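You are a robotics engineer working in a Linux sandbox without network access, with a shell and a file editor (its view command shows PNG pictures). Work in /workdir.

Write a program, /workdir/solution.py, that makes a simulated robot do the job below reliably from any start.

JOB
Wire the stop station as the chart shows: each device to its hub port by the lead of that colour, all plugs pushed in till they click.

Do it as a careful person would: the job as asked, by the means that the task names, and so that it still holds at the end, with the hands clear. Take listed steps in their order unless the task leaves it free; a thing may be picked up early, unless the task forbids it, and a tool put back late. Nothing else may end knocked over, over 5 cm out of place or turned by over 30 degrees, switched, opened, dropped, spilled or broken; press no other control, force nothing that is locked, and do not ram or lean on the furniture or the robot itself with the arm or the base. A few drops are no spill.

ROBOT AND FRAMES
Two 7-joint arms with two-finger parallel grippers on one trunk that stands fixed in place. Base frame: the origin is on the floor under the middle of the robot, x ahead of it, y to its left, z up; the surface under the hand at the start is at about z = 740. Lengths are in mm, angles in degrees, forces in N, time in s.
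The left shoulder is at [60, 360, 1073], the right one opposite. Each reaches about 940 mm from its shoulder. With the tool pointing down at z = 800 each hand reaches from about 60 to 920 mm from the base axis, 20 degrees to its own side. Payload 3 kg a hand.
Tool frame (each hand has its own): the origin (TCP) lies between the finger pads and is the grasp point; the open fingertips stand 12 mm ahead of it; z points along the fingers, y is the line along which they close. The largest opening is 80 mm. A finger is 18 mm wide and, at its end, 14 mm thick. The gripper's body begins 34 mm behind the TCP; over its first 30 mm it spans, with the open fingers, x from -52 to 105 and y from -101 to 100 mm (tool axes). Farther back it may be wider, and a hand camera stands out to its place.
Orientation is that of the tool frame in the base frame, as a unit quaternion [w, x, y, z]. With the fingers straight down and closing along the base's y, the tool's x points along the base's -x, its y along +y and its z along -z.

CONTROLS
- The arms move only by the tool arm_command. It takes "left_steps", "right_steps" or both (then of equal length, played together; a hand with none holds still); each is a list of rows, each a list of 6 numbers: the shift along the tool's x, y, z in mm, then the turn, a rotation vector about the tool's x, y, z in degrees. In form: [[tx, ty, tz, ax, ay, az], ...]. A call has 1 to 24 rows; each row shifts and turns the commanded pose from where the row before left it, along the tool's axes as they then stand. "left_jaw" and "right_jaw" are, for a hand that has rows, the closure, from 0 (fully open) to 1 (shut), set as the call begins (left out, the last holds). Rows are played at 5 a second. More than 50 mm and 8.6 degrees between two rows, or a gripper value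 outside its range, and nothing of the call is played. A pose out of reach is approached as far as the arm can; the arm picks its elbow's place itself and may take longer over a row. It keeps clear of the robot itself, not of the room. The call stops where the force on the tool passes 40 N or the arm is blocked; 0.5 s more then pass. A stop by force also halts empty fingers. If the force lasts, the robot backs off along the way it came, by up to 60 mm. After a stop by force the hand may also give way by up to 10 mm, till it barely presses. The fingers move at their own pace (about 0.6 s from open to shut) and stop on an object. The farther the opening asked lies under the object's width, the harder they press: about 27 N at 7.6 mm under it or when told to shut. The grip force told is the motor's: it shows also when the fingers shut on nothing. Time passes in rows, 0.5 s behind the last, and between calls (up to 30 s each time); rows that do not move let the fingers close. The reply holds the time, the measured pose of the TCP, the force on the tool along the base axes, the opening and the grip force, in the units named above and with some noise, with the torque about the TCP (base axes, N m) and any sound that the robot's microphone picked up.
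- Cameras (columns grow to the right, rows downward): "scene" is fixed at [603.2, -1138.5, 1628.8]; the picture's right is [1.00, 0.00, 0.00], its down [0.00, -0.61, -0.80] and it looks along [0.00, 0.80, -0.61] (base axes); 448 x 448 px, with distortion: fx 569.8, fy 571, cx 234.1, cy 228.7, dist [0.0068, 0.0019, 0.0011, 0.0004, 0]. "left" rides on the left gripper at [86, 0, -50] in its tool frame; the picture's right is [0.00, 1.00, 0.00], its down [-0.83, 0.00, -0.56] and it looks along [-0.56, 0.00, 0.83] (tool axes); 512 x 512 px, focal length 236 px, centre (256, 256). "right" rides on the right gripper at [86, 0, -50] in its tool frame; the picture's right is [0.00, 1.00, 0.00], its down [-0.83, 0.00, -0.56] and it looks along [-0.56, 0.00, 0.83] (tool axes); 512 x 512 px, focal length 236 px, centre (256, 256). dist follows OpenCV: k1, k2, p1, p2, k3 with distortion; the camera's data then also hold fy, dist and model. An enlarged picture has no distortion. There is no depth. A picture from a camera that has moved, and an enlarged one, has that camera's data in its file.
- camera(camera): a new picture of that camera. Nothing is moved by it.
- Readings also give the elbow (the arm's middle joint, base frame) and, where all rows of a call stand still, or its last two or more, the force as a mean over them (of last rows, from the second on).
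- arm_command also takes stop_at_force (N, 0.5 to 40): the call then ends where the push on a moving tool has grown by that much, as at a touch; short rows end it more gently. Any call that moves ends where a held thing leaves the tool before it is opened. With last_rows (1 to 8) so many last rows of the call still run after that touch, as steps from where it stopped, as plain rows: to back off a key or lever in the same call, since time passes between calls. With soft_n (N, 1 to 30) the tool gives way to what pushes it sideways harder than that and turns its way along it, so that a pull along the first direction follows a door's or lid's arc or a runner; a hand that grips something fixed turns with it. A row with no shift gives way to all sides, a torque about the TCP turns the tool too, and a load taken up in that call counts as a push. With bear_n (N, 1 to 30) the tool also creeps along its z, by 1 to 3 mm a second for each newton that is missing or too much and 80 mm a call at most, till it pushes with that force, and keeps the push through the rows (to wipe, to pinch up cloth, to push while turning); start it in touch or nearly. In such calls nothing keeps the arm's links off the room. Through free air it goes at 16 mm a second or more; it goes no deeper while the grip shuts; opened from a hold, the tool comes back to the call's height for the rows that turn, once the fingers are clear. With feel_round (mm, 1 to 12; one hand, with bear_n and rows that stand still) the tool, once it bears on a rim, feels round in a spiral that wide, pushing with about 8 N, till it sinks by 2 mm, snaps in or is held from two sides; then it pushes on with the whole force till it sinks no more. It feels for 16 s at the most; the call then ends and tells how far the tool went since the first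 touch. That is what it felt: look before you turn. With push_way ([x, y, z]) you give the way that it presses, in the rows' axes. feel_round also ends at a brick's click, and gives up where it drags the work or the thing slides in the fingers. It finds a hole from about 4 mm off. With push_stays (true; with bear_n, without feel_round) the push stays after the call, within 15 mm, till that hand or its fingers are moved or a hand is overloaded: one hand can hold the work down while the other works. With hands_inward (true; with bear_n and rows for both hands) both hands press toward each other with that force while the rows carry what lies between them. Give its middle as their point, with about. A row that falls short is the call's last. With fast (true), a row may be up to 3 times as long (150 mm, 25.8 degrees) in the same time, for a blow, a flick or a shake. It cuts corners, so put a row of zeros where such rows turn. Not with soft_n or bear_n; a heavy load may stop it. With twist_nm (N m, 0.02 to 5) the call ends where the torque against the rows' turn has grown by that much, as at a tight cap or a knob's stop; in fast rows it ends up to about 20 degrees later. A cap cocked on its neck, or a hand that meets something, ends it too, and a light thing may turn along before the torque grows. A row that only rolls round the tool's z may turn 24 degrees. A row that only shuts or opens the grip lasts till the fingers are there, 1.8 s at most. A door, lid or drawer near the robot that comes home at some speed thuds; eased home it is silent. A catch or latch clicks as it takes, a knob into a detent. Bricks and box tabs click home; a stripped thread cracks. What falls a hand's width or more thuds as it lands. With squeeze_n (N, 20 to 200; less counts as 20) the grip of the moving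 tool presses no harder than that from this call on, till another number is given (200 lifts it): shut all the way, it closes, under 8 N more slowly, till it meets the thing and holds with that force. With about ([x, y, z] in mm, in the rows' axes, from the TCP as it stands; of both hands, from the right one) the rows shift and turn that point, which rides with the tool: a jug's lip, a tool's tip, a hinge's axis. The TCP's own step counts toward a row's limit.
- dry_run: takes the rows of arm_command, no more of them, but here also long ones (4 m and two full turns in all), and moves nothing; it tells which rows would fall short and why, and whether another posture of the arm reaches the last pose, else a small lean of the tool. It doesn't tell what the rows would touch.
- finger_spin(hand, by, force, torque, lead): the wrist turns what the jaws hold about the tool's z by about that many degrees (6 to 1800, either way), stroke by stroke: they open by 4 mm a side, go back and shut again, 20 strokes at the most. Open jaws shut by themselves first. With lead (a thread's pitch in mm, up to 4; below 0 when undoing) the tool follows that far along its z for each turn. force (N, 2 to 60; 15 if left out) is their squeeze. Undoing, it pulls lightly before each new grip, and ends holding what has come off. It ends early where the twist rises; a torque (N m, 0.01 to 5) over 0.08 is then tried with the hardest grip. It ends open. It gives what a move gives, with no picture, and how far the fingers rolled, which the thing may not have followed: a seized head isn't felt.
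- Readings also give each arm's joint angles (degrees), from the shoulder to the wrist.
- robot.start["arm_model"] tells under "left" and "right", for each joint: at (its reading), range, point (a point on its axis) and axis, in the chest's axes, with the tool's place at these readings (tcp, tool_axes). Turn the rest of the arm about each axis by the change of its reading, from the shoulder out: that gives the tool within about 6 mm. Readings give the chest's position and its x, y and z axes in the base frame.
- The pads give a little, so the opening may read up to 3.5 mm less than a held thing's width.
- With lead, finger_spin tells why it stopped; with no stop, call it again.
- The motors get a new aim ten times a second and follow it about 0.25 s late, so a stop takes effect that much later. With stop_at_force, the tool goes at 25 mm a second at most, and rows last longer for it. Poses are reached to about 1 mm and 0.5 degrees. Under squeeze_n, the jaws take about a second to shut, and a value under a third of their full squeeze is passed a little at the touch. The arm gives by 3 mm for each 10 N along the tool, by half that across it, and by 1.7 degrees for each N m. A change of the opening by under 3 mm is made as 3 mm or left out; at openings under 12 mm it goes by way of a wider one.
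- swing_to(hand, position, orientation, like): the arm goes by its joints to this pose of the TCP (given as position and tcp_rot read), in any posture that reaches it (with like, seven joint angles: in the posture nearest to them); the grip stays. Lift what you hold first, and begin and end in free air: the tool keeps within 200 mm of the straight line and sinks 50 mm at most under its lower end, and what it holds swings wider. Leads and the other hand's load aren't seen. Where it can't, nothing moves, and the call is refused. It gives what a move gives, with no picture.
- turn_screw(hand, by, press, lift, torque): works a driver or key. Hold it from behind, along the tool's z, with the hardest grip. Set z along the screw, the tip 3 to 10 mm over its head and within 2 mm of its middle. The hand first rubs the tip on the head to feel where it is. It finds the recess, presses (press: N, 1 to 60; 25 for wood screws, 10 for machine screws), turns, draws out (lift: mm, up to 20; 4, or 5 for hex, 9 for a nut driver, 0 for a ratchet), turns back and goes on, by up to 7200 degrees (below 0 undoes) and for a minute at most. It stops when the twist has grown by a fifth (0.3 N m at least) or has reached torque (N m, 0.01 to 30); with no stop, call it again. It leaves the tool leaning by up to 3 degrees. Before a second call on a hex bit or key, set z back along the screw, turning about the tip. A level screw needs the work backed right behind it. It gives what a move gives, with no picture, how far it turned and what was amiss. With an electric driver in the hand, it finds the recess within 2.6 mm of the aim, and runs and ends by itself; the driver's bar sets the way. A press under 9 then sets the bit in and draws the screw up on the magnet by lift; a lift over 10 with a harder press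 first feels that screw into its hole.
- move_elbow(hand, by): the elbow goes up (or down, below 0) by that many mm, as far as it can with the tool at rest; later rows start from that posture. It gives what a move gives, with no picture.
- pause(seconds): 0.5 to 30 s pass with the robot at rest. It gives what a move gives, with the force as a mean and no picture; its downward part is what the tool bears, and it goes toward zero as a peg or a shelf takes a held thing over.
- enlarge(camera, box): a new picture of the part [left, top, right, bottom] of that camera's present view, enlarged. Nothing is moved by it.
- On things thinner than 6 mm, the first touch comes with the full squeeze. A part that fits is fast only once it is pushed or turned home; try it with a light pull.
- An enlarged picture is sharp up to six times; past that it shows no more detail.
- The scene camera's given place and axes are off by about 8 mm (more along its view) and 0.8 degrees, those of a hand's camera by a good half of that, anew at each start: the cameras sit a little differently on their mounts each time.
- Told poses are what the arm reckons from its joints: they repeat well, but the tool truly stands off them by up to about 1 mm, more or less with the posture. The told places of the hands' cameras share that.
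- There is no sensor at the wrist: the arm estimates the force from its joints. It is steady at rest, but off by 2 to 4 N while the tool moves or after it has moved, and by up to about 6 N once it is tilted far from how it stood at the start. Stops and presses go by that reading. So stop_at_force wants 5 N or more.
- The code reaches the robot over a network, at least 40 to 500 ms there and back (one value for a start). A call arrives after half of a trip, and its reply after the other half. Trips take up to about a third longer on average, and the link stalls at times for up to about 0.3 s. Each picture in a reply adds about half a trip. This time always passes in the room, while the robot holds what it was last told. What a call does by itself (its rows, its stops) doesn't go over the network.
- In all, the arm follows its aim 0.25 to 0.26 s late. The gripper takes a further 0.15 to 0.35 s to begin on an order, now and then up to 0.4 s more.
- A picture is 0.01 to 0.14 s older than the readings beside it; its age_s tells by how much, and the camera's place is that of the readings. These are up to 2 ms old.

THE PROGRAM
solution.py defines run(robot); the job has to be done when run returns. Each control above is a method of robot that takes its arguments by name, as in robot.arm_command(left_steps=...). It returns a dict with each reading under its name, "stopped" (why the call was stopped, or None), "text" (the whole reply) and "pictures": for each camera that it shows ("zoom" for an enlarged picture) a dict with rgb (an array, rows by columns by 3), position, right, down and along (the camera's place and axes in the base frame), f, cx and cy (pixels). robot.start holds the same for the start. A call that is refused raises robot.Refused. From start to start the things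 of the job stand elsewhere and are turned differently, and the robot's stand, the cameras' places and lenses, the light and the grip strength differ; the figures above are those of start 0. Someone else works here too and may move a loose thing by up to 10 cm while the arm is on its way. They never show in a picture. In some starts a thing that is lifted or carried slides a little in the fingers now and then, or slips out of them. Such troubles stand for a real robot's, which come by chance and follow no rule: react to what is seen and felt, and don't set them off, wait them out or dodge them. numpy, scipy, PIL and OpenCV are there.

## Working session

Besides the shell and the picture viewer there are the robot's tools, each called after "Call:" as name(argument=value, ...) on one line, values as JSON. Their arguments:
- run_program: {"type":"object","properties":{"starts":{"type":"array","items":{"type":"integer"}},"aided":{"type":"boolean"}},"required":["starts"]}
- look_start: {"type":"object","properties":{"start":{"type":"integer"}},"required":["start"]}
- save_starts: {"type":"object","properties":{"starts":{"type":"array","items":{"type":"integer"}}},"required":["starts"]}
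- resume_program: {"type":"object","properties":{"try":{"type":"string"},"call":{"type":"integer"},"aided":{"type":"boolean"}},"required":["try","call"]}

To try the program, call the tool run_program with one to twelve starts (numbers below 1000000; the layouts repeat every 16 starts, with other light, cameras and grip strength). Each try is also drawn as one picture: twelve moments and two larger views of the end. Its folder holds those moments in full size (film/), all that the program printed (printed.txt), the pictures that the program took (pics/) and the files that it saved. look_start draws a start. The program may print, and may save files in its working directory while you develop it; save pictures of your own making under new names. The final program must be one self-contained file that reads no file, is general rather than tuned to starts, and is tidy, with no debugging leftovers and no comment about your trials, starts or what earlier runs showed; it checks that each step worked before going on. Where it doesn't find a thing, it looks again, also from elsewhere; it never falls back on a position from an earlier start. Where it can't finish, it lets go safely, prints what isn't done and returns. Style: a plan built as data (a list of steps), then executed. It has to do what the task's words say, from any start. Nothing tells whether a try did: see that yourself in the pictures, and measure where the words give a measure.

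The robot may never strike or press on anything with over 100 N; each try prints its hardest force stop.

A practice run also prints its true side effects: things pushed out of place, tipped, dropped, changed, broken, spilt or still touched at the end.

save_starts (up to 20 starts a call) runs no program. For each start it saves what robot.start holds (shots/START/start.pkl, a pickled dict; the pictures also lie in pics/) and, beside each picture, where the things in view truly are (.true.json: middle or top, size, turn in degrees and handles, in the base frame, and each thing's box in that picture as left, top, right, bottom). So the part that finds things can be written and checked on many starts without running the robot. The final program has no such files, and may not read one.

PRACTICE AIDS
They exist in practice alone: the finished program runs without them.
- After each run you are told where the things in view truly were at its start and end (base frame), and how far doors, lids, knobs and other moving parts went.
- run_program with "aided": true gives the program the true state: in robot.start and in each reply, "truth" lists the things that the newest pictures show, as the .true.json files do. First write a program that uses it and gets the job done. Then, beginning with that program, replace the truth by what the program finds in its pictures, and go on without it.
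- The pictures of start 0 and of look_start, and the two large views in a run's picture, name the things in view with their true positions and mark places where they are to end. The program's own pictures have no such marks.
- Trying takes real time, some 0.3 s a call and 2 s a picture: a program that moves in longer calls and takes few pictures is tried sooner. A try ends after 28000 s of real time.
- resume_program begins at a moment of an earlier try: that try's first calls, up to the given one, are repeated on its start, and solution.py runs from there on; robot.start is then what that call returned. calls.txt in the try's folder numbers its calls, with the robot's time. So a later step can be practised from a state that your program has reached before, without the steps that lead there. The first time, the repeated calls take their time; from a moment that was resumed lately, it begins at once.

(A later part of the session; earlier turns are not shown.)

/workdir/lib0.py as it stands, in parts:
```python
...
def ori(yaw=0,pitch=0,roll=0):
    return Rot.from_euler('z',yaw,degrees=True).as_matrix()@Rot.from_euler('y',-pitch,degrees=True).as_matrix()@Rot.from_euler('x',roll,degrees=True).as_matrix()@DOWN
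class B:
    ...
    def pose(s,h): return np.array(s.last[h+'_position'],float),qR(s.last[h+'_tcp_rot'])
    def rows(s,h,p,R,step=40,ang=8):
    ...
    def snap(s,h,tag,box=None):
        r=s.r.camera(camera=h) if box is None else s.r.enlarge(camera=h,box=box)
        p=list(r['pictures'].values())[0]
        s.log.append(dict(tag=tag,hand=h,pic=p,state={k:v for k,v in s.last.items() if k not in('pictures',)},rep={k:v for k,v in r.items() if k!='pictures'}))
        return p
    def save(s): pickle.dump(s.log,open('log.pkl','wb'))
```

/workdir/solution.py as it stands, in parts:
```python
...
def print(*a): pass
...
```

Call:
resume_program(try="004_start0", call=17, aided=true)

```text
start 0: the program ran to its end; ended at 81 s after 49 calls; force stops 0; side effects: ss green lead b is still touched; picture: runs/010_start0/film.png
truly, at the start (base frame, mm): yellow lead middle [609.0, -226.0, 743.0]; yellow plug middle [724.0, -191.0, 747.0], turned -86.0 degrees; yellow plug middle [728.0, -243.0, 747.0], turned -86.0 degrees; green lead middle [442.0, 309.0, 743.0]; green plug middle [555.0, 351.0, 747.0], turned -82.0 degrees; green plug middle [562.0, 299.0, 747.0], turned -82.0 degrees; red lead middle [630.0, -397.0, 743.0]; red plug middle [748.0, -374.0, 747.0], turned -91.0 degrees; red plug middle [747.0, -426.0, 747.0], turned -91.0 degrees; blue lead middle [528.0, -24.0, 743.0]; blue plug middle [607.0, 67.0, 747.0], turned -54.0 degrees; blue plug middle [638.0, 25.0, 747.0], turned -53.0 degrees; white lead middle [607.0, 101.0, 743.0]; white plug middle [708.0, 100.0, 747.0], turned -79.0 degrees; white plug middle [718.0, 49.0, 747.0], turned -79.0 degrees
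truly, at the end (base frame, mm): yellow lead middle [609.0, -226.0, 743.0]; yellow plug middle [724.0, -191.0, 747.0], turned -86.0 degrees; yellow plug middle [728.0, -243.0, 747.0], turned -86.0 degrees; green lead middle [628.0, 265.0, 754.0]; green plug middle [755.0, 326.0, 748.0], turned -77.0 degrees; green plug middle [727.0, 200.0, 785.0], turned -90.0 degrees; red lead middle [630.0, -397.0, 743.0]; red plug middle [748.0, -374.0, 747.0], turned -91.0 degrees; red plug middle [747.0, -426.0, 747.0], turned -91.0 degrees; blue lead middle [528.0, -24.0, 743.0]; blue plug middle [607.0, 67.0, 747.0], turned -54.0 degrees; blue plug middle [638.0, 25.0, 747.0], turned -53.0 degrees; white lead middle [607.0, 101.0, 743.0]; white plug middle [708.0, 100.0, 747.0], turned -79.0 degrees; white plug middle [718.0, 49.0, 747.0], turned -79.0 degrees; wiring chart middle [1062.0, 119.0, 873.0], turned -73.0 degrees
, -0.5] stopped in row 7 None [([716.0, 198.0, 785.0], 0.0, 91)] 26.5
2.5 0 from [703.1, 203.2, 791.5] to [711.1, 202.5, 791.5] [0.1, 0.8, 0.6] stopped in row 7 None [([716.0, 202.0, 784.0], 0.0, 91)] 31.4
-2.5 0 from [702.6, 197.6, 792.5] to [711.0, 197.6, 792.0] [-0.6, -1.5, 0.0] stopped in row 7 None [([716.0, 197.0, 785.0], 0.0, 91)] 36.3
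3.5 0 from [702.4, 203.2, 792.6] to [711.3, 203.1, 792.3] [-0.7, -1.2, 0.5] stopped in row 7 None [([715.0, 203.0, 785.0], 0.0, 91)] 41.4
0 1.5 from [703.2, 200.5, 793.2] to [716.1, 200.1, 792.2] [-6.0, -1.7, 1.1] None None [([720.0, 200.0, 785.0], 0.0, 90)] 46.3
0 -1.5 from [702.6, 199.9, 790.1] to [712.0, 200.0, 791.2] [0.3, -0.6, 1.5] stopped in row 7 None [([716.0, 200.0, 784.0], 0.0, 91)] 51.2
0 2.5 from [703.3, 199.8, 793.8] to [711.3, 199.9, 793.9] [1.3, -2.0, -1.7] stopped in row 7 None [([716.0, 200.0, 787.0], 0.0, 91)] 56.2
0 -2.5 from [702.7, 200.7, 789.3] to [711.2, 199.7, 788.6] [0.9, 0.1, 0.4] stopped in row 7 None [([715.0, 199.0, 781.0], 0.0, 91)] 61.0
0 3.5 from [703.0, 200.1, 794.8] to [711.2, 199.5, 794.8] [0.2, -1.8, -1.1] stopped in row 7 None [([716.0, 199.0, 788.0], 0.0, 92)] 66.0
0 -3.5 from [703.9, 200.6, 788.0] to [711.0, 199.2, 787.8] [-0.7, -1.5, -0.4] stopped in row 6 None [([715.0, 199.0, 781.0], 0.0, 92)] 70.7
t: 80.6
left_position: [722.6, 200.0, 792.5]
left_tcp_rot: [0.162, 0.003, 0.987, -0.003]
left_wrist_force: [-0.9, -0.8, 0.5]
left_mean force: [-7.57, -1.02, 1.79]
left_wrist_torque: [-0.15, -0.16, 0.0]
left_width: 14.1
left_grasp_force: 27.3
left_joint angles: [8.6, 41.9, 3.6, 107.6, -24.4, 13.2, 33.5]
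left_elbow: [328.1, 314.0, 1252.9]
right_position: [600.3, 0.2, 899.9]
right_tcp_rot: [-0.184, 0.683, -0.683, -0.183]
right_wrist_force: [1.4, 0.1, -0.6]
right_mean force: [0.97, -0.37, -1.43]
right_wrist_torque: [-0.05, 0.14, 0.13]
right_width: 80.1
right_grasp_force: 0.1
right_joint angles: [6.6, 28.0, 25.7, 114.9, 31.7, 28.3, -88.7]
right_elbow: [269.0, -300.1, 1317.0]
left joints allow a turn about the tool's z of: [270.0, -140.0]
the left tool went since the first touch: [11.3, -2.8, -1.6]
chest position: [0.0, 0.1, 1073.1]
chest axes: [[1.0, 0.0, 0.0], [0.0, 1.0, 0.0], [0.0, 0.0, 1.0]]
heard: snap
stopped in row 4 (left hand): it sank and bears again, or is held from two sides; the commanded pose is now the measured one stopped in row 4 (left hand): it sank and bears again, or is held from two sides; the commanded pose is now the measured one [([727.0, 200.0, 785.0], 0.0, 90)]
```

```bash
cd /workdir; cat lib0.py > solution.py; cat >> solution.py <<'E'
import cv2
def both(b,pl,Rl,pr,Rr):
    n=max(len(b.rows('left',pl,Rl)),len(b.rows('right',pr,Rr)))
    out={}
    for h,p,R in(('left',pl,Rl),('right',pr,Rr)):
        p0,R0=b.pose(h); rv=Rot.from_matrix(R0.T@R).as_rotvec()
        out[h+'_steps']=[[float(x) for x in list((R0@Rot.from_rotvec(rv*i/n).as_matrix()).T@(np.array(p)-p0)/n)+list(np.degrees(rv)/n)] for i in range(n)]
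    b.last=b.r.arm_command(**out)
    if b.last['stopped']: print(b.last['stopped'])
def run(robot):
    b=B(robot)
    p=robot.start['pictures']['left']
    hsv=cv2.cvtColor(p['rgb'],cv2.COLOR_RGB2HSV)
    m=((hsv[...,0]>=6)&(hsv[...,0]<=14)&(hsv[...,1]>150)&(hsv[...,2]>80)).astype(np.uint8)
    n,l,st,c=cv2.connectedComponentsWithStats(m); k=1+np.argmax(st[1:,4])
    d=p['along']+p['right']*(c[k][0]-256)/p['f']+p['down']*(c[k][1]-256)/p['f']
    X=p['position']+d*(838-p['position'][2])/d[2]
    x0,y0=X[0]-12,X[1]-165
    def view(tag,x,yc,dy,z,yaw,pitch,roll=0):
        both(b,[x,yc+dy,z],ori(yaw,pitch,roll),[x,yc-dy,z],ori(-yaw,pitch,-roll))
        for h in('left','right'): b.snap(h,tag+h[0])
    view('o',540,0,220,1010,0,0)
    view('f',560,0,150,910,0,30)
    for h in('left','right'): b.snap(h,'c'+h[0],[128,210,384,466])
    view('p',x0-100,y0-35,190,900,-30,0)
    view('q',x0-60,y0-35,150,830,0,20)
    view('r',x0-110,y0-35,170,860,20,35,15)
    b.save()
E
```

```text
(no output)
```

Call:
run_program(starts=[0,1,2,3,4,5,6,7,8,9,10,11], aided=true)

```text
start 0: the program ran to its end; ended at 12 s after 17 calls; force stops 0; side effects: none; picture: runs/011_start0/film.png
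truly, at the start (base frame, mm): yellow lead middle [609.0, -226.0, 743.0]; yellow plug middle [724.0, -191.0, 747.0], turned -86.0 degrees; yellow plug middle [728.0, -243.0, 747.0], turned -86.0 degrees; green lead middle [442.0, 309.0, 743.0]; green plug middle [555.0, 351.0, 747.0], turned -82.0 degrees; green plug middle [562.0, 299.0, 747.0], turned -82.0 degrees; red lead middle [630.0, -397.0, 743.0]; red plug middle [748.0, -374.0, 747.0], turned -91.0 degrees; red plug middle [747.0, -426.0, 747.0], turned -91.0 degrees; blue lead middle [528.0, -24.0, 743.0]; blue plug middle [607.0, 67.0, 747.0], turned -54.0 degrees; blue plug middle [638.0, 25.0, 747.0], turned -53.0 degrees; white lead middle [607.0, 101.0, 743.0]; white plug middle [708.0, 100.0, 747.0], turned -79.0 degrees; white plug middle [718.0, 49.0, 747.0], turned -79.0 degrees
truly, at the end (base frame, mm): yellow lead middle [609.0, -226.0, 743.0]; yellow plug middle [724.0, -191.0, 747.0], turned -86.0 degrees; yellow plug middle [728.0, -243.0, 747.0], turned -86.0 degrees; green plug middle [555.0, 351.0, 747.0], turned -82.0 degrees; green plug middle [562.0, 299.0, 747.0], turned -82.0 degrees; red lead middle [630.0, -397.0, 743.0]; red plug middle [748.0, -374.0, 747.0], turned -91.0 degrees; red plug middle [747.0, -426.0, 747.0], turned -91.0 degrees; blue lead middle [528.0, -24.0, 743.0]; blue plug middle [638.0, 25.0, 747.0], turned -53.0 degrees; white lead middle [607.0, 101.0, 743.0]; white plug middle [708.0, 100.0, 747.0], turned -79.0 degrees; white plug middle [718.0, 49.0, 747.0], turned -79.0 degrees; wiring chart middle [1062.0, 119.0, 873.0], turned -73.0 degrees

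start 1: the program ran to its end; ended at 12 s after 17 calls; force stops 0; side effects: none; picture: runs/011_start1/film.png
truly, at the start (base frame, mm): yellow lead middle [452.0, -189.0, 743.0]; yellow plug middle [544.0, -111.0, 747.0], turned -62.0 degrees; yellow plug middle [569.0, -157.0, 747.0], turned -62.0 degrees; green lead middle [598.0, 397.0, 743.0]; green plug middle [716.0, 373.0, 747.0], turned -114.0 degrees; green plug middle [695.0, 325.0, 747.0], turned -114.0 degrees; red lead middle [576.0, -282.0, 743.0]; red plug middle [688.0, -237.0, 747.0], turned -81.0 degrees; red plug middle [697.0, -289.0, 747.0], turned -81.0 degrees; blue lead middle [510.0, 27.0, 743.0]; blue plug middle [620.0, 77.0, 747.0], turned -78.0 degrees; blue plug middle [630.0, 26.0, 747.0], turned -78.0 degrees; white lead middle [597.0, 246.0, 743.0]; white plug middle [716.0, 265.0, 747.0], turned -93.0 degrees; white plug middle [713.0, 213.0, 747.0], turned -93.0 degrees
truly, at the end (base frame, mm): yellow lead middle [452.0, -189.0, 743.0]; yellow plug middle [544.0, -111.0, 747.0], turned -62.0 degrees; yellow plug middle [569.0, -157.0, 747.0], turned -62.0 degrees; green lead middle [598.0, 397.0, 743.0]; green plug middle [716.0, 373.0, 747.0], turned -114.0 degrees; green plug middle [695.0, 325.0, 747.0], turned -114.0 degrees; red lead middle [576.0, -282.0, 743.0]; red plug middle [688.0, -237.0, 747.0], turned -81.0 degrees; red plug middle [697.0, -289.0, 747.0], turned -81.0 degrees; blue lead middle [510.0, 27.0, 743.0]; blue plug middle [620.0, 77.0, 747.0], turned -78.0 degrees; white lead middle [597.0, 246.0, 743.0]; white plug middle [716.0, 265.0, 747.0], turned -93.0 degrees; white plug middle [713.0, 213.0, 747.0], turned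 -93.0 degrees; wiring chart middle [1054.0, -118.0, 873.0], turned -81.0 degrees

start 2: the program ran to its end; ended at 11 s after 17 calls; force stops 0; side effects: none; picture: runs/011_start2/film.png
truly, at the start (base frame, mm): yellow lead middle [516.0, 15.0, 747.0]; yellow plug middle [640.0, 13.0, 748.0], turned -103.0 degrees; yellow plug middle [620.0, -42.0, 750.0], turned -104.0 degrees; green lead middle [472.0, 472.0, 743.0]; green plug middle [593.0, 475.0, 747.0], turned -101.0 degrees; green plug middle [583.0, 424.0, 747.0], turned -101.0 degrees; red lead middle [609.0, -75.0, 743.0]; red plug middle [723.0, -115.0, 747.0], turned -125.0 degrees; red plug middle [693.0, -158.0, 747.0], turned -125.0 degrees; blue lead middle [542.0, 40.0, 743.0]; blue plug middle [625.0, 127.0, 747.0], turned -59.0 degrees; blue plug middle [655.0, 84.0, 747.0], turned -55.0 degrees; white lead middle [610.0, 318.0, 743.0]; white plug middle [696.0, 403.0, 747.0], turned -58.0 degrees; white plug middle [724.0, 358.0, 747.0], turned -58.0 degrees
truly, at the end (base frame, mm): yellow lead middle [516.0, 15.0, 747.0]; yellow plug middle [640.0, 13.0, 748.0], turned -103.0 degrees; yellow plug middle [620.0, -42.0, 750.0], turned -104.0 degrees; green lead middle [472.0, 472.0, 743.0]; green plug middle [593.0, 475.0, 747.0], turned -101.0 degrees; green plug middle [583.0, 424.0, 747.0], turned -101.0 degrees; red lead middle [609.0, -75.0, 743.0]; red plug middle [723.0, -115.0, 747.0], turned -125.0 degrees; red plug middle [693.0, -158.0, 747.0], turned -125.0 degrees; blue lead middle [542.0, 40.0, 743.0]; blue plug middle [625.0, 127.0, 747.0], turned -59.0 degrees; white lead middle [610.0, 318.0, 743.0]; white plug middle [696.0, 403.0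, 747.0], turned -58.0 degrees; white plug middle [724.0, 358.0, 747.0], turned -58.0 degrees; wiring chart middle [1039.0, 198.0, 873.0], turned -108.0 degrees

start 3: the program ran to its end; ended at 11 s after 17 calls; force stops 0; side effects: none; picture: runs/011_start3/film.png
truly, at the start (base frame, mm): yellow lead middle [568.0, -183.0, 743.0]; yellow plug middle [673.0, -125.0, 747.0], turned -74.0 degrees; yellow plug middle [688.0, -174.0, 747.0], turned -74.0 degrees; green lead middle [475.0, 270.0, 743.0]; green plug middle [595.0, 285.0, 747.0], turned -95.0 degrees; green plug middle [591.0, 233.0, 747.0], turned -95.0 degrees; red lead middle [576.0, -320.0, 743.0]; red plug middle [671.0, -246.0, 747.0], turned -65.0 degrees; red plug middle [693.0, -293.0, 747.0], turned -65.0 degrees; blue lead middle [599.0, -28.0, 743.0]; blue plug middle [708.0, 22.0, 747.0], turned -78.0 degrees; blue plug middle [719.0, -29.0, 747.0], turned -78.0 degrees; white lead middle [602.0, 136.0, 743.0]; white plug middle [722.0, 124.0, 747.0], turned -108.0 degrees; white plug middle [706.0, 75.0, 747.0], turned -108.0 degrees
truly, at the end (base frame, mm): yellow lead middle [568.0, -183.0, 743.0]; yellow plug middle [673.0, -125.0, 747.0], turned -74.0 degrees; yellow plug middle [688.0, -174.0, 747.0], turned -74.0 degrees; green lead middle [475.0, 270.0, 743.0]; green plug middle [595.0, 285.0, 747.0], turned -95.0 degrees; green plug middle [591.0, 233.0, 747.0], turned -95.0 degrees; red lead middle [576.0, -320.0, 743.0]; red plug middle [671.0, -246.0, 747.0], turned -65.0 degrees; red plug middle [693.0, -293.0, 747.0], turned -65.0 degrees; blue lead middle [599.0, -28.0, 743.0]; blue plug middle [708.0, 22.0, 747.0], turned -78.0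 degrees; blue plug middle [719.0, -29.0, 747.0], turned -78.0 degrees; white lead middle [602.0, 136.0, 743.0]; white plug middle [722.0, 124.0, 747.0], turned -108.0 degrees; white plug middle [706.0, 75.0, 747.0], turned -108.0 degrees

start 4: the program ran to its end; ended at 9 s after 17 calls; force stops 0; side effects: none; picture: runs/011_start4/film.png
truly, at the start (base frame, mm): yellow lead middle [501.0, -167.0, 743.0]; yellow plug middle [620.0, -188.0, 747.0], turned -112.0 degrees; yellow plug middle [600.0, -236.0, 747.0], turned -112.0 degrees; green lead middle [566.0, 315.0, 743.0]; green plug middle [650.0, 399.0, 747.0], turned -58.0 degrees; green plug middle [680.0, 358.0, 747.0], turned -58.0 degrees; red lead middle [487.0, -253.0, 743.0]; red plug middle [601.0, -292.0, 747.0], turned -122.0 degrees; red plug middle [574.0, -337.0, 747.0], turned -122.0 degrees; blue lead middle [591.0, -3.0, 743.0]; blue plug middle [711.0, 11.0, 747.0], turned -96.0 degrees; blue plug middle [705.0, -41.0, 747.0], turned -96.0 degrees; white lead middle [516.0, 254.0, 747.0]; white plug middle [625.0, 210.0, 747.0], turned 72.0 degrees; white plug middle [593.0, 172.0, 748.0], turned 37.0 degrees
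truly, at the end (base frame, mm): yellow lead middle [501.0, -167.0, 743.0]; yellow plug middle [620.0, -188.0, 747.0], turned -112.0 degrees; yellow plug middle [600.0, -236.0, 747.0], turned -112.0 degrees; green lead middle [566.0, 315.0, 743.0]; green plug middle [650.0, 399.0, 747.0], turned -58.0 degrees; green plug middle [680.0, 358.0, 747.0], turned -58.0 degrees; red lead middle [487.0, -253.0, 743.0]; red plug middle [601.0, -292.0, 747.0], turned -122.0 degrees; red plug middle [574.0, -337.0, 747.0], turned -122.0 degrees; blue lead middle [591.0, -3.0, 743.0]; blue plug middle [711.0, 11.0, 747.0], turned -96.0 degrees; blue plug middle [705.0, -41.0, 747.0], turned -96.0 degrees; white lead middle [516.0, 254.0, 747.0]; white plug middle [625.0, 210.0, 747.0], turned 72.0 degrees; white plug middle [593.0, 172.0, 748.0], turned 37.0 degrees; wiring chart middle [1019.0, 88.0, 873.0], turned -103.0 degrees

start 5: the program ran to its end; ended at 12 s after 17 calls; force stops 0; side effects: none; picture: runs/011_start5/film.png
truly, at the start (base frame, mm): yellow lead middle [471.0, -118.0, 743.0]; yellow plug middle [591.0, -127.0, 747.0], turned -107.0 degrees; yellow plug middle [576.0, -177.0, 747.0], turned -107.0 degrees; green lead middle [453.0, 253.0, 743.0]; green plug middle [573.0, 264.0, 747.0], turned -97.0 degrees; green plug middle [567.0, 213.0, 747.0], turned -97.0 degrees; red lead middle [568.0, -248.0, 743.0]; red plug middle [680.0, -291.0, 747.0], turned -123.0 degrees; red plug middle [652.0, -334.0, 747.0], turned -123.0 degrees; blue lead middle [513.0, 33.0, 743.0]; blue plug middle [621.0, -20.0, 747.0], turned -129.0 degrees; blue plug middle [588.0, -60.0, 747.0], turned -129.0 degrees; white lead middle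 [502.0, 135.0, 743.0]; white plug middle [620.0, 158.0, 747.0], turned -91.0 degrees; white plug middle [619.0, 106.0, 747.0], turned -91.0 degrees
truly, at the end (base frame, mm): yellow lead middle [471.0, -118.0, 743.0]; yellow plug middle [591.0, -127.0, 747.0], turned -107.0 degrees; yellow plug middle [576.0, -177.0, 747.0], turned -107.0 degrees; green lead middle [453.0, 253.0, 743.0]; green plug middle [573.0, 264.0, 747.0], turned -97.0 degrees; green plug middle [567.0, 213.0, 747.0], turned -97.0 degrees; red lead middle [568.0, -248.0, 743.0]; red plug middle [680.0, -291.0, 747.0], turned -123.0 degrees; red plug middle [652.0, -334.0, 747.0], turned -123.0 degrees; blue lead middle [513.0, 33.0, 743.0]; blue plug middle [621.0, -20.0, 747.0], turned -129.0 degrees; blue plug middle [588.0, -60.0, 747.0], turned -129.0 degrees; white lead middle [502.0, 135.0, 743.0]; white plug middle [620.0, 158.0, 747.0], turned -91.0 degrees; white plug middle [619.0, 106.0, 747.0], turned -91.0 degrees; wiring chart middle [998.0, -99.0, 873.0], turned -75.0 degrees

start 6: the program ran to its end; ended at 13 s after 17 calls; force stops 0; side effects: none; picture: runs/011_start6/film.png
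truly, at the start (base frame, mm): yellow lead middle [487.0, -214.0, 743.0]; yellow plug middle [605.0, -190.0, 747.0], turned -91.0 degrees; yellow plug middle [604.0, -242.0, 747.0], turned -91.0 degrees; green lead middle [620.0, 398.0, 743.0]; green plug middle [740.0, 379.0, 747.0], turned -111.0 degrees; green plug middle [721.0, 331.0, 747.0], turned -111.0 degrees; red lead middle [596.0, -331.0, 743.0]; red plug middle [714.0, -305.0, 747.0], turned -90.0 degrees; red plug middle [714.0, -357.0, 747.0], turned -90.0 degrees; blue lead middle [601.0, 19.0, 743.0]; blue plug middle [721.0, 16.0, 747.0], turned -104.0 degrees; blue plug middle [709.0, -34.0, 747.0], turned -104.0 degrees; white lead middle [560.0, 181.0, 743.0]; white plug middle [679.0, 166.0, 747.0], turned -110.0 degrees; white plug middle [662.0, 117.0, 747.0], turned -110.0 degrees
truly, at the end (base frame, mm): yellow lead middle [487.0, -214.0, 743.0]; yellow plug middle [605.0, -190.0, 747.0], turned -91.0 degrees; yellow plug middle [604.0, -242.0, 747.0], turned -91.0 degrees; green lead middle [620.0, 398.0, 743.0]; green plug middle [740.0, 379.0, 747.0], turned -111.0 degrees; green plug middle [721.0, 331.0, 747.0], turned -111.0 degrees; red lead middle [596.0, -331.0, 743.0]; red plug middle [714.0, -305.0, 747.0], turned -90.0 degrees; red plug middle [714.0, -357.0, 747.0], turned -90.0 degrees; blue lead middle [601.0, 19.0, 743.0]; blue plug middle [721.0, 16.0, 747.0], turned -104.0 degrees; blue plug middle [709.0, -34.0, 747.0], turned -104.0 degrees; white lead middle [560.0, 181.0, 743.0]; white plug middle [679.0, 166.0, 747.0], turned -110.0 degrees; white plug middle [662.0, 117.0, 747.0], turned -110.0 degrees; wiring chart middle [1016.0, -31.0, 873.0], turned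 -73.0 degrees

start 7: the program ran to its end; ended at 10 s after 17 calls; force stops 0; side effects: none; picture: runs/011_start7/film.png
truly, at the start (base frame, mm): yellow lead middle [490.0, -97.0, 743.0]; yellow plug middle [610.0, -86.0, 747.0], turned -97.0 degrees; yellow plug middle [603.0, -137.0, 747.0], turned -97.0 degrees; green lead middle [502.0, 263.0, 743.0]; green plug middle [601.0, 333.0, 747.0], turned -67.0 degrees; green plug middle [619.0, 286.0, 748.0], turned -65.0 degrees; red lead middle [550.0, -347.0, 743.0]; red plug middle [671.0, -349.0, 747.0], turned -103.0 degrees; red plug middle [659.0, -399.0, 747.0], turned -103.0 degrees; blue lead middle [578.0, 131.0, 743.0]; blue plug middle [695.0, 103.0, 747.0], turned -116.0 degrees; blue plug middle [672.0, 56.0, 747.0], turned -116.0 degrees; white lead middle [603.0, 220.0, 744.0]; white plug middle [722.0, 208.0, 747.0], turned -109.0 degrees; white plug middle [707.0, 158.0, 747.0], turned -109.0 degrees
truly, at the end (base frame, mm): yellow lead middle [490.0, -97.0, 743.0]; yellow plug middle [610.0, -86.0, 747.0], turned -97.0 degrees; yellow plug middle [603.0, -137.0, 747.0], turned -97.0 degrees; green lead middle [502.0, 263.0, 743.0]; green plug middle [601.0, 333.0, 747.0], turned -67.0 degrees; green plug middle [619.0, 286.0, 748.0], turned -65.0 degrees; red lead middle [550.0, -347.0, 743.0]; red plug middle [671.0, -349.0, 747.0], turned -103.0 degrees; red plug middle [659.0, -399.0, 747.0], turned -103.0 degrees; blue lead middle [578.0, 131.0, 743.0]; blue plug middle [695.0, 103.0, 747.0], turned -116.0 degrees; white lead middle [603.0, 220.0, 744.0]; white plug middle [722.0, 208.0, 747.0], turned -109.0 degrees; white plug middle [707.0,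 158.0, 747.0], turned -109.0 degrees

start 8: the program ran to its end; ended at 13 s after 17 calls; force stops 0; side effects: none; picture: runs/011_start8/film.png
truly, at the start (base frame, mm): yellow lead middle [467.0, -164.0, 743.0]; yellow plug middle [550.0, -77.0, 747.0], turned -56.0 degrees; yellow plug middle [579.0, -120.0, 747.0], turned -56.0 degrees; green lead middle [449.0, 373.0, 743.0]; green plug middle [559.0, 323.0, 747.0], turned -127.0 degrees; green plug middle [528.0, 282.0, 747.0], turned -127.0 degrees; red lead middle [594.0, -237.0, 743.0]; red plug middle [711.0, -209.0, 747.0], turned -89.0 degrees; red plug middle [712.0, -261.0, 747.0], turned -89.0 degrees; blue lead middle [534.0, 31.0, 743.0]; blue plug middle [614.0, 121.0, 747.0], turned -55.0 degrees; blue plug middle [644.0, 78.0, 747.0], turned -54.0 degrees; white lead middle [495.0, 182.0, 743.0]; white plug middle [604.0, 234.0, 747.0], turned -77.0 degrees; white plug middle [616.0, 183.0, 747.0], turned -77.0 degrees
truly, at the end (base frame, mm): yellow lead middle [467.0, -164.0, 743.0]; yellow plug middle [550.0, -77.0, 747.0], turned -56.0 degrees; yellow plug middle [579.0, -120.0, 747.0], turned -56.0 degrees; green lead middle [449.0, 373.0, 743.0]; green plug middle [559.0, 323.0, 747.0], turned -127.0 degrees; green plug middle [528.0, 282.0, 747.0], turned -127.0 degrees; red lead middle [594.0, -237.0, 743.0]; red plug middle [711.0, -209.0, 747.0], turned -89.0 degrees; red plug middle [712.0, -261.0, 747.0], turned -89.0 degrees; blue lead middle [534.0, 31.0, 743.0]; blue plug middle [614.0, 121.0, 747.0], turned -55.0 degrees; blue plug middle [644.0, 78.0, 747.0], turned -54.0 degrees; white lead middle [495.0, 182.0, 743.0]; white plug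 middle [604.0, 234.0, 747.0], turned -77.0 degrees; white plug middle [616.0, 183.0, 747.0], turned -77.0 degrees; wiring chart middle [1068.0, 75.0, 873.0], turned -79.0 degrees

start 9: the program ran to its end; ended at 13 s after 17 calls; force stops 0; side effects: none; picture: runs/011_start9/film.png
truly, at the start (base frame, mm): yellow lead middle [622.0, -119.0, 743.0]; yellow plug middle [729.0, -62.0, 747.0], turned -74.0 degrees; yellow plug middle [743.0, -112.0, 747.0], turned -74.0 degrees; green lead middle [474.0, 316.0, 743.0]; green plug middle [578.0, 378.0, 747.0], turned -72.0 degrees; green plug middle [594.0, 328.0, 747.0], turned -72.0 degrees; red lead middle [629.0, -366.0, 743.0]; red plug middle [715.0, -282.0, 747.0], turned -58.0 degrees; red plug middle [742.0, -326.0, 747.0], turned -58.0 degrees; blue lead middle [545.0, 102.0, 743.0]; blue plug middle [654.0, 154.0, 747.0], turned -78.0 degrees; blue plug middle [665.0, 103.0, 747.0], turned -78.0 degrees; white lead middle [552.0, 210.0, 743.0]; white plug middle [667.0, 244.0, 747.0], turned -86.0 degrees; white plug middle [671.0, 192.0, 747.0], turned -86.0 degrees
truly, at the end (base frame, mm): yellow lead middle [622.0, -119.0, 743.0]; yellow plug middle [729.0, -62.0, 747.0], turned -74.0 degrees; yellow plug middle [743.0, -112.0, 747.0], turned -74.0 degrees; green lead middle [474.0, 316.0, 743.0]; green plug middle [578.0, 378.0, 747.0], turned -72.0 degrees; green plug middle [594.0, 328.0, 747.0], turned -72.0 degrees; red lead middle [629.0, -366.0, 743.0]; red plug middle [715.0, -282.0, 747.0], turned -58.0 degrees; red plug middle [742.0, -326.0, 747.0], turned -58.0 degrees; blue lead middle [545.0, 102.0, 743.0]; blue plug middle [654.0, 154.0, 747.0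], turned -78.0 degrees; white lead middle [552.0, 210.0, 743.0]; white plug middle [667.0, 244.0, 747.0], turned -86.0 degrees; white plug middle [671.0, 192.0, 747.0], turned -86.0 degrees; wiring chart middle [1080.0, 114.0, 873.0], turned -109.0 degrees

start 10: the program ran to its end; ended at 13 s after 17 calls; force stops 0; side effects: none; picture: runs/011_start10/film.png
truly, at the start (base frame, mm): yellow lead middle [417.0, -81.0, 743.0]; yellow plug middle [536.0, -101.0, 747.0], turned -112.0 degrees; yellow plug middle [516.0, -149.0, 747.0], turned -112.0 degrees; green lead middle [571.0, 263.0, 743.0]; green plug middle [654.0, 352.0, 747.0], turned -55.0 degrees; green plug middle [683.0, 309.0, 747.0], turned -55.0 degrees; red lead middle [626.0, -447.0, 743.0]; red plug middle [734.0, -393.0, 747.0], turned -76.0 degrees; red plug middle [746.0, -443.0, 747.0], turned -76.0 degrees; blue lead middle [567.0, 44.0, 743.0]; blue plug middle [673.0, 89.0, 747.0], turned -70.0 degrees; blue plug middle [691.0, 40.0, 747.0], turned -70.0 degrees; white lead middle [406.0, 101.0, 742.0]; white plug middle [526.0, 94.0, 747.0], turned -106.0 degrees; white plug middle [512.0, 44.0, 747.0], turned -106.0 degrees
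truly, at the end (base frame, mm): yellow lead middle [417.0, -81.0, 743.0]; yellow plug middle [536.0, -101.0, 747.0], turned -112.0 degrees; yellow plug middle [516.0, -149.0, 747.0], turned -112.0 degrees; green lead middle [571.0, 263.0, 743.0]; green plug middle [654.0, 352.0, 747.0], turned -55.0 degrees; green plug middle [683.0, 309.0, 747.0], turned -55.0 degrees; red lead middle [626.0, -447.0, 743.0]; red plug middle [734.0, -393.0, 747.0], turned -76.0 degrees; red plug middle [746.0, -443.0, 747.0], turned -76.0 degrees; blue lead middle [567.0, 44.0, 743.0]; blue plug middle [673.0, 89.0, 747.0], turned -70.0 degrees; blue plug middle [691.0, 40.0, 747.0], turned -70.0 degrees; white lead middle [406.0, 101.0, 742.0]; white plug middle [526.0, 94.0, 747.0], turned -106.0 degrees; white plug middle [512.0, 44.0, 747.0], turned -106.0 degrees; wiring chart middle [1089.0, -181.0, 873.0], turned -81.0 degrees

start 11: the program ran to its end; ended at 12 s after 17 calls; force stops 0; side effects: none; picture: runs/011_start11/film.png
truly, at the start (base frame, mm): yellow lead middle [528.0, -32.0, 743.0]; yellow plug middle [641.0, -74.0, 747.0], turned -123.0 degrees; yellow plug middle [613.0, -117.0, 747.0], turned -123.0 degrees; green lead middle [688.0, 422.0, 743.0]; green plug middle [809.0, 417.0, 747.0], turned -104.0 degrees; green plug middle [796.0, 367.0, 747.0], turned -104.0 degrees; red lead middle [650.0, -295.0, 743.0]; red plug middle [747.0, -224.0, 747.0], turned -66.0 degrees; red plug middle [768.0, -271.0, 747.0], turned -66.0 degrees; blue lead middle [617.0, 94.0, 743.0]; blue plug middle [731.0, 134.0, 747.0], turned -83.0 degrees; blue plug middle [737.0, 82.0, 747.0], turned -83.0 degrees; white lead middle [556.0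, 284.0, 743.0]; white plug middle [670.0, 244.0, 747.0], turned -122.0 degrees; white plug middle [642.0, 200.0, 747.0], turned -122.0 degrees
truly, at the end (base frame, mm): yellow lead middle [528.0, -32.0, 743.0]; yellow plug middle [613.0, -117.0, 747.0], turned -123.0 degrees; green lead middle [688.0, 422.0, 743.0]; green plug middle [809.0, 417.0, 747.0], turned -104.0 degrees; green plug middle [796.0, 367.0, 747.0], turned -104.0 degrees; red lead middle [650.0, -295.0, 743.0]; red plug middle [747.0, -224.0, 747.0], turned -66.0 degrees; red plug middle [768.0, -271.0, 747.0], turned -66.0 degrees; blue lead middle [617.0, 94.0, 743.0]; blue plug middle [731.0, 134.0, 747.0], turned -83.0 degrees; blue plug middle [737.0, 82.0, 747.0], turned -83.0 degrees; white lead middle [556.0, 284.0, 743.0]; white plug middle [670.0, 244.0, 747.0], turned -122.0 degrees; white plug middle [642.0, 200.0, 747.0], turned -122.0 degrees; wiring chart middle [1103.0, -70.0, 873.0], turned -72.0 degrees
```

```bash
ls /workdir/runs
```

```text
002_start0
003_start0
004_start0
005_start0
006_start0
007_start0
008_start0
009_start0
009_start5
009_start9
010_start0
011_start0
011_start1
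011_start10
011_start11
011_start2
011_start3
011_start4
011_start5
011_start6
011_start7
011_start8
011_start9
```

```bash
cd /workdir; ls; cat util.py; cat show.py; cat lib0.py; cat solution.py; ls runs
```

```text
a1.py
lib0.py
pics
runs
shots
show.py
solution.py
start0
util.py
v
import pickle,json,numpy as np
from scipy.spatial.transform import Rotation as Rot
np.set_printoptions(precision=2,suppress=True,linewidth=160)
def qR(q): return Rot.from_quat([q[1],q[2],q[3],q[0]]).as_matrix()
def load(s): return pickle.load(open(f'shots/{s}/start.pkl','rb'))
def truth(s): return json.load(open(f'shots/{s}/pics/000_left.true.json'))['things']
def ray(p,u,v):
    d=np.array(p['along'])+np.array(p['right'])*(u-p['cx'])/p['f']+np.array(p['down'])*(v-p['cy'])/p.get('fy',p['f'])
    return np.array(p['position'],float),d/np.linalg.norm(d)
def proj(p,X):
    d=np.asarray(X,float)-np.array(p['position'])
    z=d@np.array(p['along'])
    return np.stack([p['cx']+p['f']*(d@np.array(p['right']))/z,p['cy']+p.get('fy',p['f'])*(d@np.array(p['down']))/z],-1)
def tri(rays):
    A=np.zeros((3,3));b=np.zeros(3)
    for o,d in rays:
        M=np.eye(3)-np.outer(d,d);A+=M;b+=M@o
    X=np.linalg.solve(A,b)
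    return X,[round(float(np.linalg.norm(np.cross(X-o,d))),2) for o,d in rays]
import pickle,sys,numpy as np
from PIL import Image,ImageDraw
def sheet(ims,out,cols=3,labels=None):
    w=max(i.shape[1] for i in ims);h=max(i.shape[0] for i in ims)
    rows=(len(ims)+cols-1)//cols
    W=Image.new('RGB',(w*cols,h*rows))
    for k,i in enumerate(ims):
        im=Image.fromarray(np.ascontiguousarray(i))
        if labels: ImageDraw.Draw(im).text((3,3),str(labels[k]),fill=(255,255,0))
        W.paste(im,((k%cols)*w,(k//cols)*h))
    W.save(out)
if __name__=='__main__':
    L=pickle.load(open(sys.argv[1]+'/log.pkl','rb'))
    tags=sys.argv[2].split(',')
    sel=[l for t in tags for l in L if l['tag']==t]
    sheet([l['pic']['rgb'][::-1,::-1] if l['hand']!='scene' else l['pic']['rgb'] for l in sel],'v/s.png',int(sys.argv[3]) if len(sys.argv)>3 else 3,[l['tag'] for l in sel])
import numpy as np, pickle, time
from scipy.spatial.transform import Rotation as Rot
np.set_printoptions(precision=2,suppress=True,linewidth=160)
def qR(q): return Rot.from_quat([q[1],q[2],q[3],q[0]]).as_matrix()
DOWN=np.array([[-1.,0,0],[0,1,0],[0,0,-1]])
def ori(yaw=0,pitch=0,roll=0):
    return Rot.from_euler('z',yaw,degrees=True).as_matrix()@Rot.from_euler('y',-pitch,degrees=True).as_matrix()@Rot.from_euler('x',roll,degrees=True).as_matrix()@DOWN
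class B:
    def __init__(s,robot):
        s.r=robot; s.last=robot.start; s.log=[]
    def pose(s,h): return np.array(s.last[h+'_position'],float),qR(s.last[h+'_tcp_rot'])
    def rows(s,h,p,R,step=40,ang=8):
        p0,R0=s.pose(h)
        if R is None: R=R0
        rv=Rot.from_matrix(R0.T@R).as_rotvec()
        n=max(1,int(np.ceil(max(np.linalg.norm(np.array(p)-p0)/step,np.degrees(np.linalg.norm(rv))/ang))))
        out=[]
        for i in range(n):
            Ri=R0@Rot.from_rotvec(rv*i/n).as_matrix()
            out.append([float(x) for x in list(Ri.T@(np.array(p)-p0)/n)+list(np.degrees(rv)/n)])
        return out
    def cmd(s,h,rows,jaw=None,**kw):
        a={h+'_steps':rows}
        if jaw is not None: a[h+'_jaw']=jaw
        s.last=s.r.arm_command(**a,**kw)
        l=s.last
        print('t',l['t'],h,'pos',l[h+'_position'],'F',l[h+'_wrist_force'],'T',l[h+'_wrist_torque'],'w',l[h+'_width'],l[h+'_grasp_force'],'stop',l['stopped'],{k:v for k,v in l.items() if 'sound' in k or 'hear' in k},list(l.get('pictures',{})))
        return l
    def go(s,h,p,R=None,jaw=None,step=40,**kw):
        rows=s.rows(h,p,R,step)
        for i in range(0,len(rows),24): s.cmd(h,rows[i:i+24],jaw,**kw)
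        return s.last
    def snap(s,h,tag,box=None):
        r=s.r.camera(camera=h) if box is None else s.r.enlarge(camera=h,box=box)
        p=list(r['pictures'].values())[0]
        s.log.append(dict(tag=tag,hand=h,pic=p,state={k:v for k,v in s.last.items() if k not in('pictures',)},rep={k:v for k,v in r.items() if k!='pictures'}))
        return p
    def save(s): pickle.dump(s.log,open('log.pkl','wb'))
import numpy as np, pickle, time
from scipy.spatial.transform import Rotation as Rot
np.set_printoptions(precision=2,suppress=True,linewidth=160)
def qR(q): return Rot.from_quat([q[1],q[2],q[3],q[0]]).as_matrix()
DOWN=np.array([[-1.,0,0],[0,1,0],[0,0,-1]])
def ori(yaw=0,pitch=0,roll=0):
    return Rot.from_euler('z',yaw,degrees=True).as_matrix()@Rot.from_euler('y',-pitch,degrees=True).as_matrix()@Rot.from_euler('x',roll,degrees=True).as_matrix()@DOWN
class B:
    def __init__(s,robot):
        s.r=robot; s.last=robot.start; s.log=[]
    def pose(s,h): return np.array(s.last[h+'_position'],float),qR(s.last[h+'_tcp_rot'])
    def rows(s,h,p,R,step=40,ang=8):
        p0,R0=s.pose(h)
        if R is None: R=R0
        rv=Rot.from_matrix(R0.T@R).as_rotvec()
        n=max(1,int(np.ceil(max(np.linalg.norm(np.array(p)-p0)/step,np.degrees(np.linalg.norm(rv))/ang))))
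        out=[]
        for i in range(n):
            Ri=R0@Rot.from_rotvec(rv*i/n).as_matrix()
            out.append([float(x) for x in list(Ri.T@(np.array(p)-p0)/n)+list(np.degrees(rv)/n)])
        return out
    def cmd(s,h,rows,jaw=None,**kw):
        a={h+'_steps':rows}
        if jaw is not None: a[h+'_jaw']=jaw
        s.last=s.r.arm_command(**a,**kw)
        l=s.last
        print('t',l['t'],h,'pos',l[h+'_position'],'F',l[h+'_wrist_force'],'T',l[h+'_wrist_torque'],'w',l[h+'_width'],l[h+'_grasp_force'],'stop',l['stopped'],{k:v for k,v in l.items() if 'sound' in k or 'hear' in k},list(l.get('pictures',{})))
        return l
    def go(s,h,p,R=None,jaw=None,step=40,**kw):
        rows=s.rows(h,p,R,step)
        for i in range(0,len(rows),24): s.cmd(h,rows[i:i+24],jaw,**kw)
        return s.last
    def snap(s,h,tag,box=None):
        r=s.r.camera(camera=h) if box is None else s.r.enlarge(camera=h,box=box)
        p=list(r['pictures'].values())[0]
        s.log.append(dict(tag=tag,hand=h,pic=p,state={k:v for k,v in s.last.items() if k not in('pictures',)},rep={k:v for k,v in r.items() if k!='pictures'}))
        return p
    def save(s): pickle.dump(s.log,open('log.pkl','wb'))
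import cv2
def both(b,pl,Rl,pr,Rr):
    n=max(len(b.rows('left',pl,Rl)),len(b.rows('right',pr,Rr)))
    out={}
    for h,p,R in(('left',pl,Rl),('right',pr,Rr)):
        p0,R0=b.pose(h); rv=Rot.from_matrix(R0.T@R).as_rotvec()
        out[h+'_steps']=[[float(x) for x in list((R0@Rot.from_rotvec(rv*i/n).as_matrix()).T@(np.array(p)-p0)/n)+list(np.degrees(rv)/n)] for i in range(n)]
    b.last=b.r.arm_command(**out)
    if b.last['stopped']: print(b.last['stopped'])
def run(robot):
    b=B(robot)
    p=robot.start['pictures']['left']
    hsv=cv2.cvtColor(p['rgb'],cv2.COLOR_RGB2HSV)
    m=((hsv[...,0]>=6)&(hsv[...,0]<=14)&(hsv[...,1]>150)&(hsv[...,2]>80)).astype(np.uint8)
    n,l,st,c=cv2.connectedComponentsWithStats(m); k=1+np.argmax(st[1:,4])
    d=p['along']+p['right']*(c[k][0]-256)/p['f']+p['down']*(c[k][1]-256)/p['f']
    X=p['position']+d*(838-p['position'][2])/d[2]
    x0,y0=X[0]-12,X[1]-165
    def view(tag,x,yc,dy,z,yaw,pitch,roll=0):
        both(b,[x,yc+dy,z],ori(yaw,pitch,roll),[x,yc-dy,z],ori(-yaw,pitch,-roll))
        for h in('left','right'): b.snap(h,tag+h[0])
    view('o',540,0,220,1010,0,0)
    view('f',560,0,150,910,0,30)
    for h in('left','right'): b.snap(h,'c'+h[0],[128,210,384,466])
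    view('p',x0-100,y0-35,190,900,-30,0)
    view('q',x0-60,y0-35,150,830,0,20)
    view('r',x0-110,y0-35,170,860,20,35,15)
    b.save()
002_start0
003_start0
004_start0
005_start0
006_start0
007_start0
008_start0
009_start0
009_start5
009_start9
010_start0
011_start0
011_start1
011_start10
011_start11
011_start2
011_start3
011_start4
011_start5
011_start6
011_start7
011_start8
011_start9
```

View /workdir/start0/pics/000_scene.png

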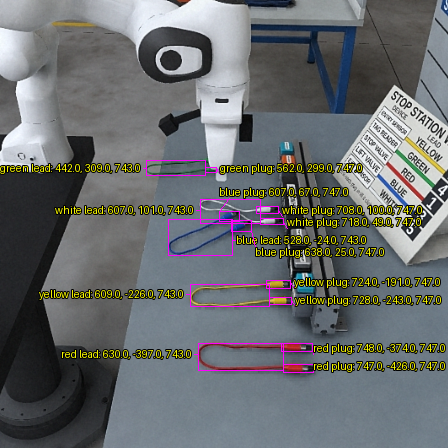

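```bash
cd /workdir; python3 show.py runs/011_start0 ol,or,fl,fr,cl,cr 3; cp v/s.png v/s1.png; python3 show.py runs/011_start0 pl,pr,ql,qr,rl,rr 3
```

```text
(no output)
```

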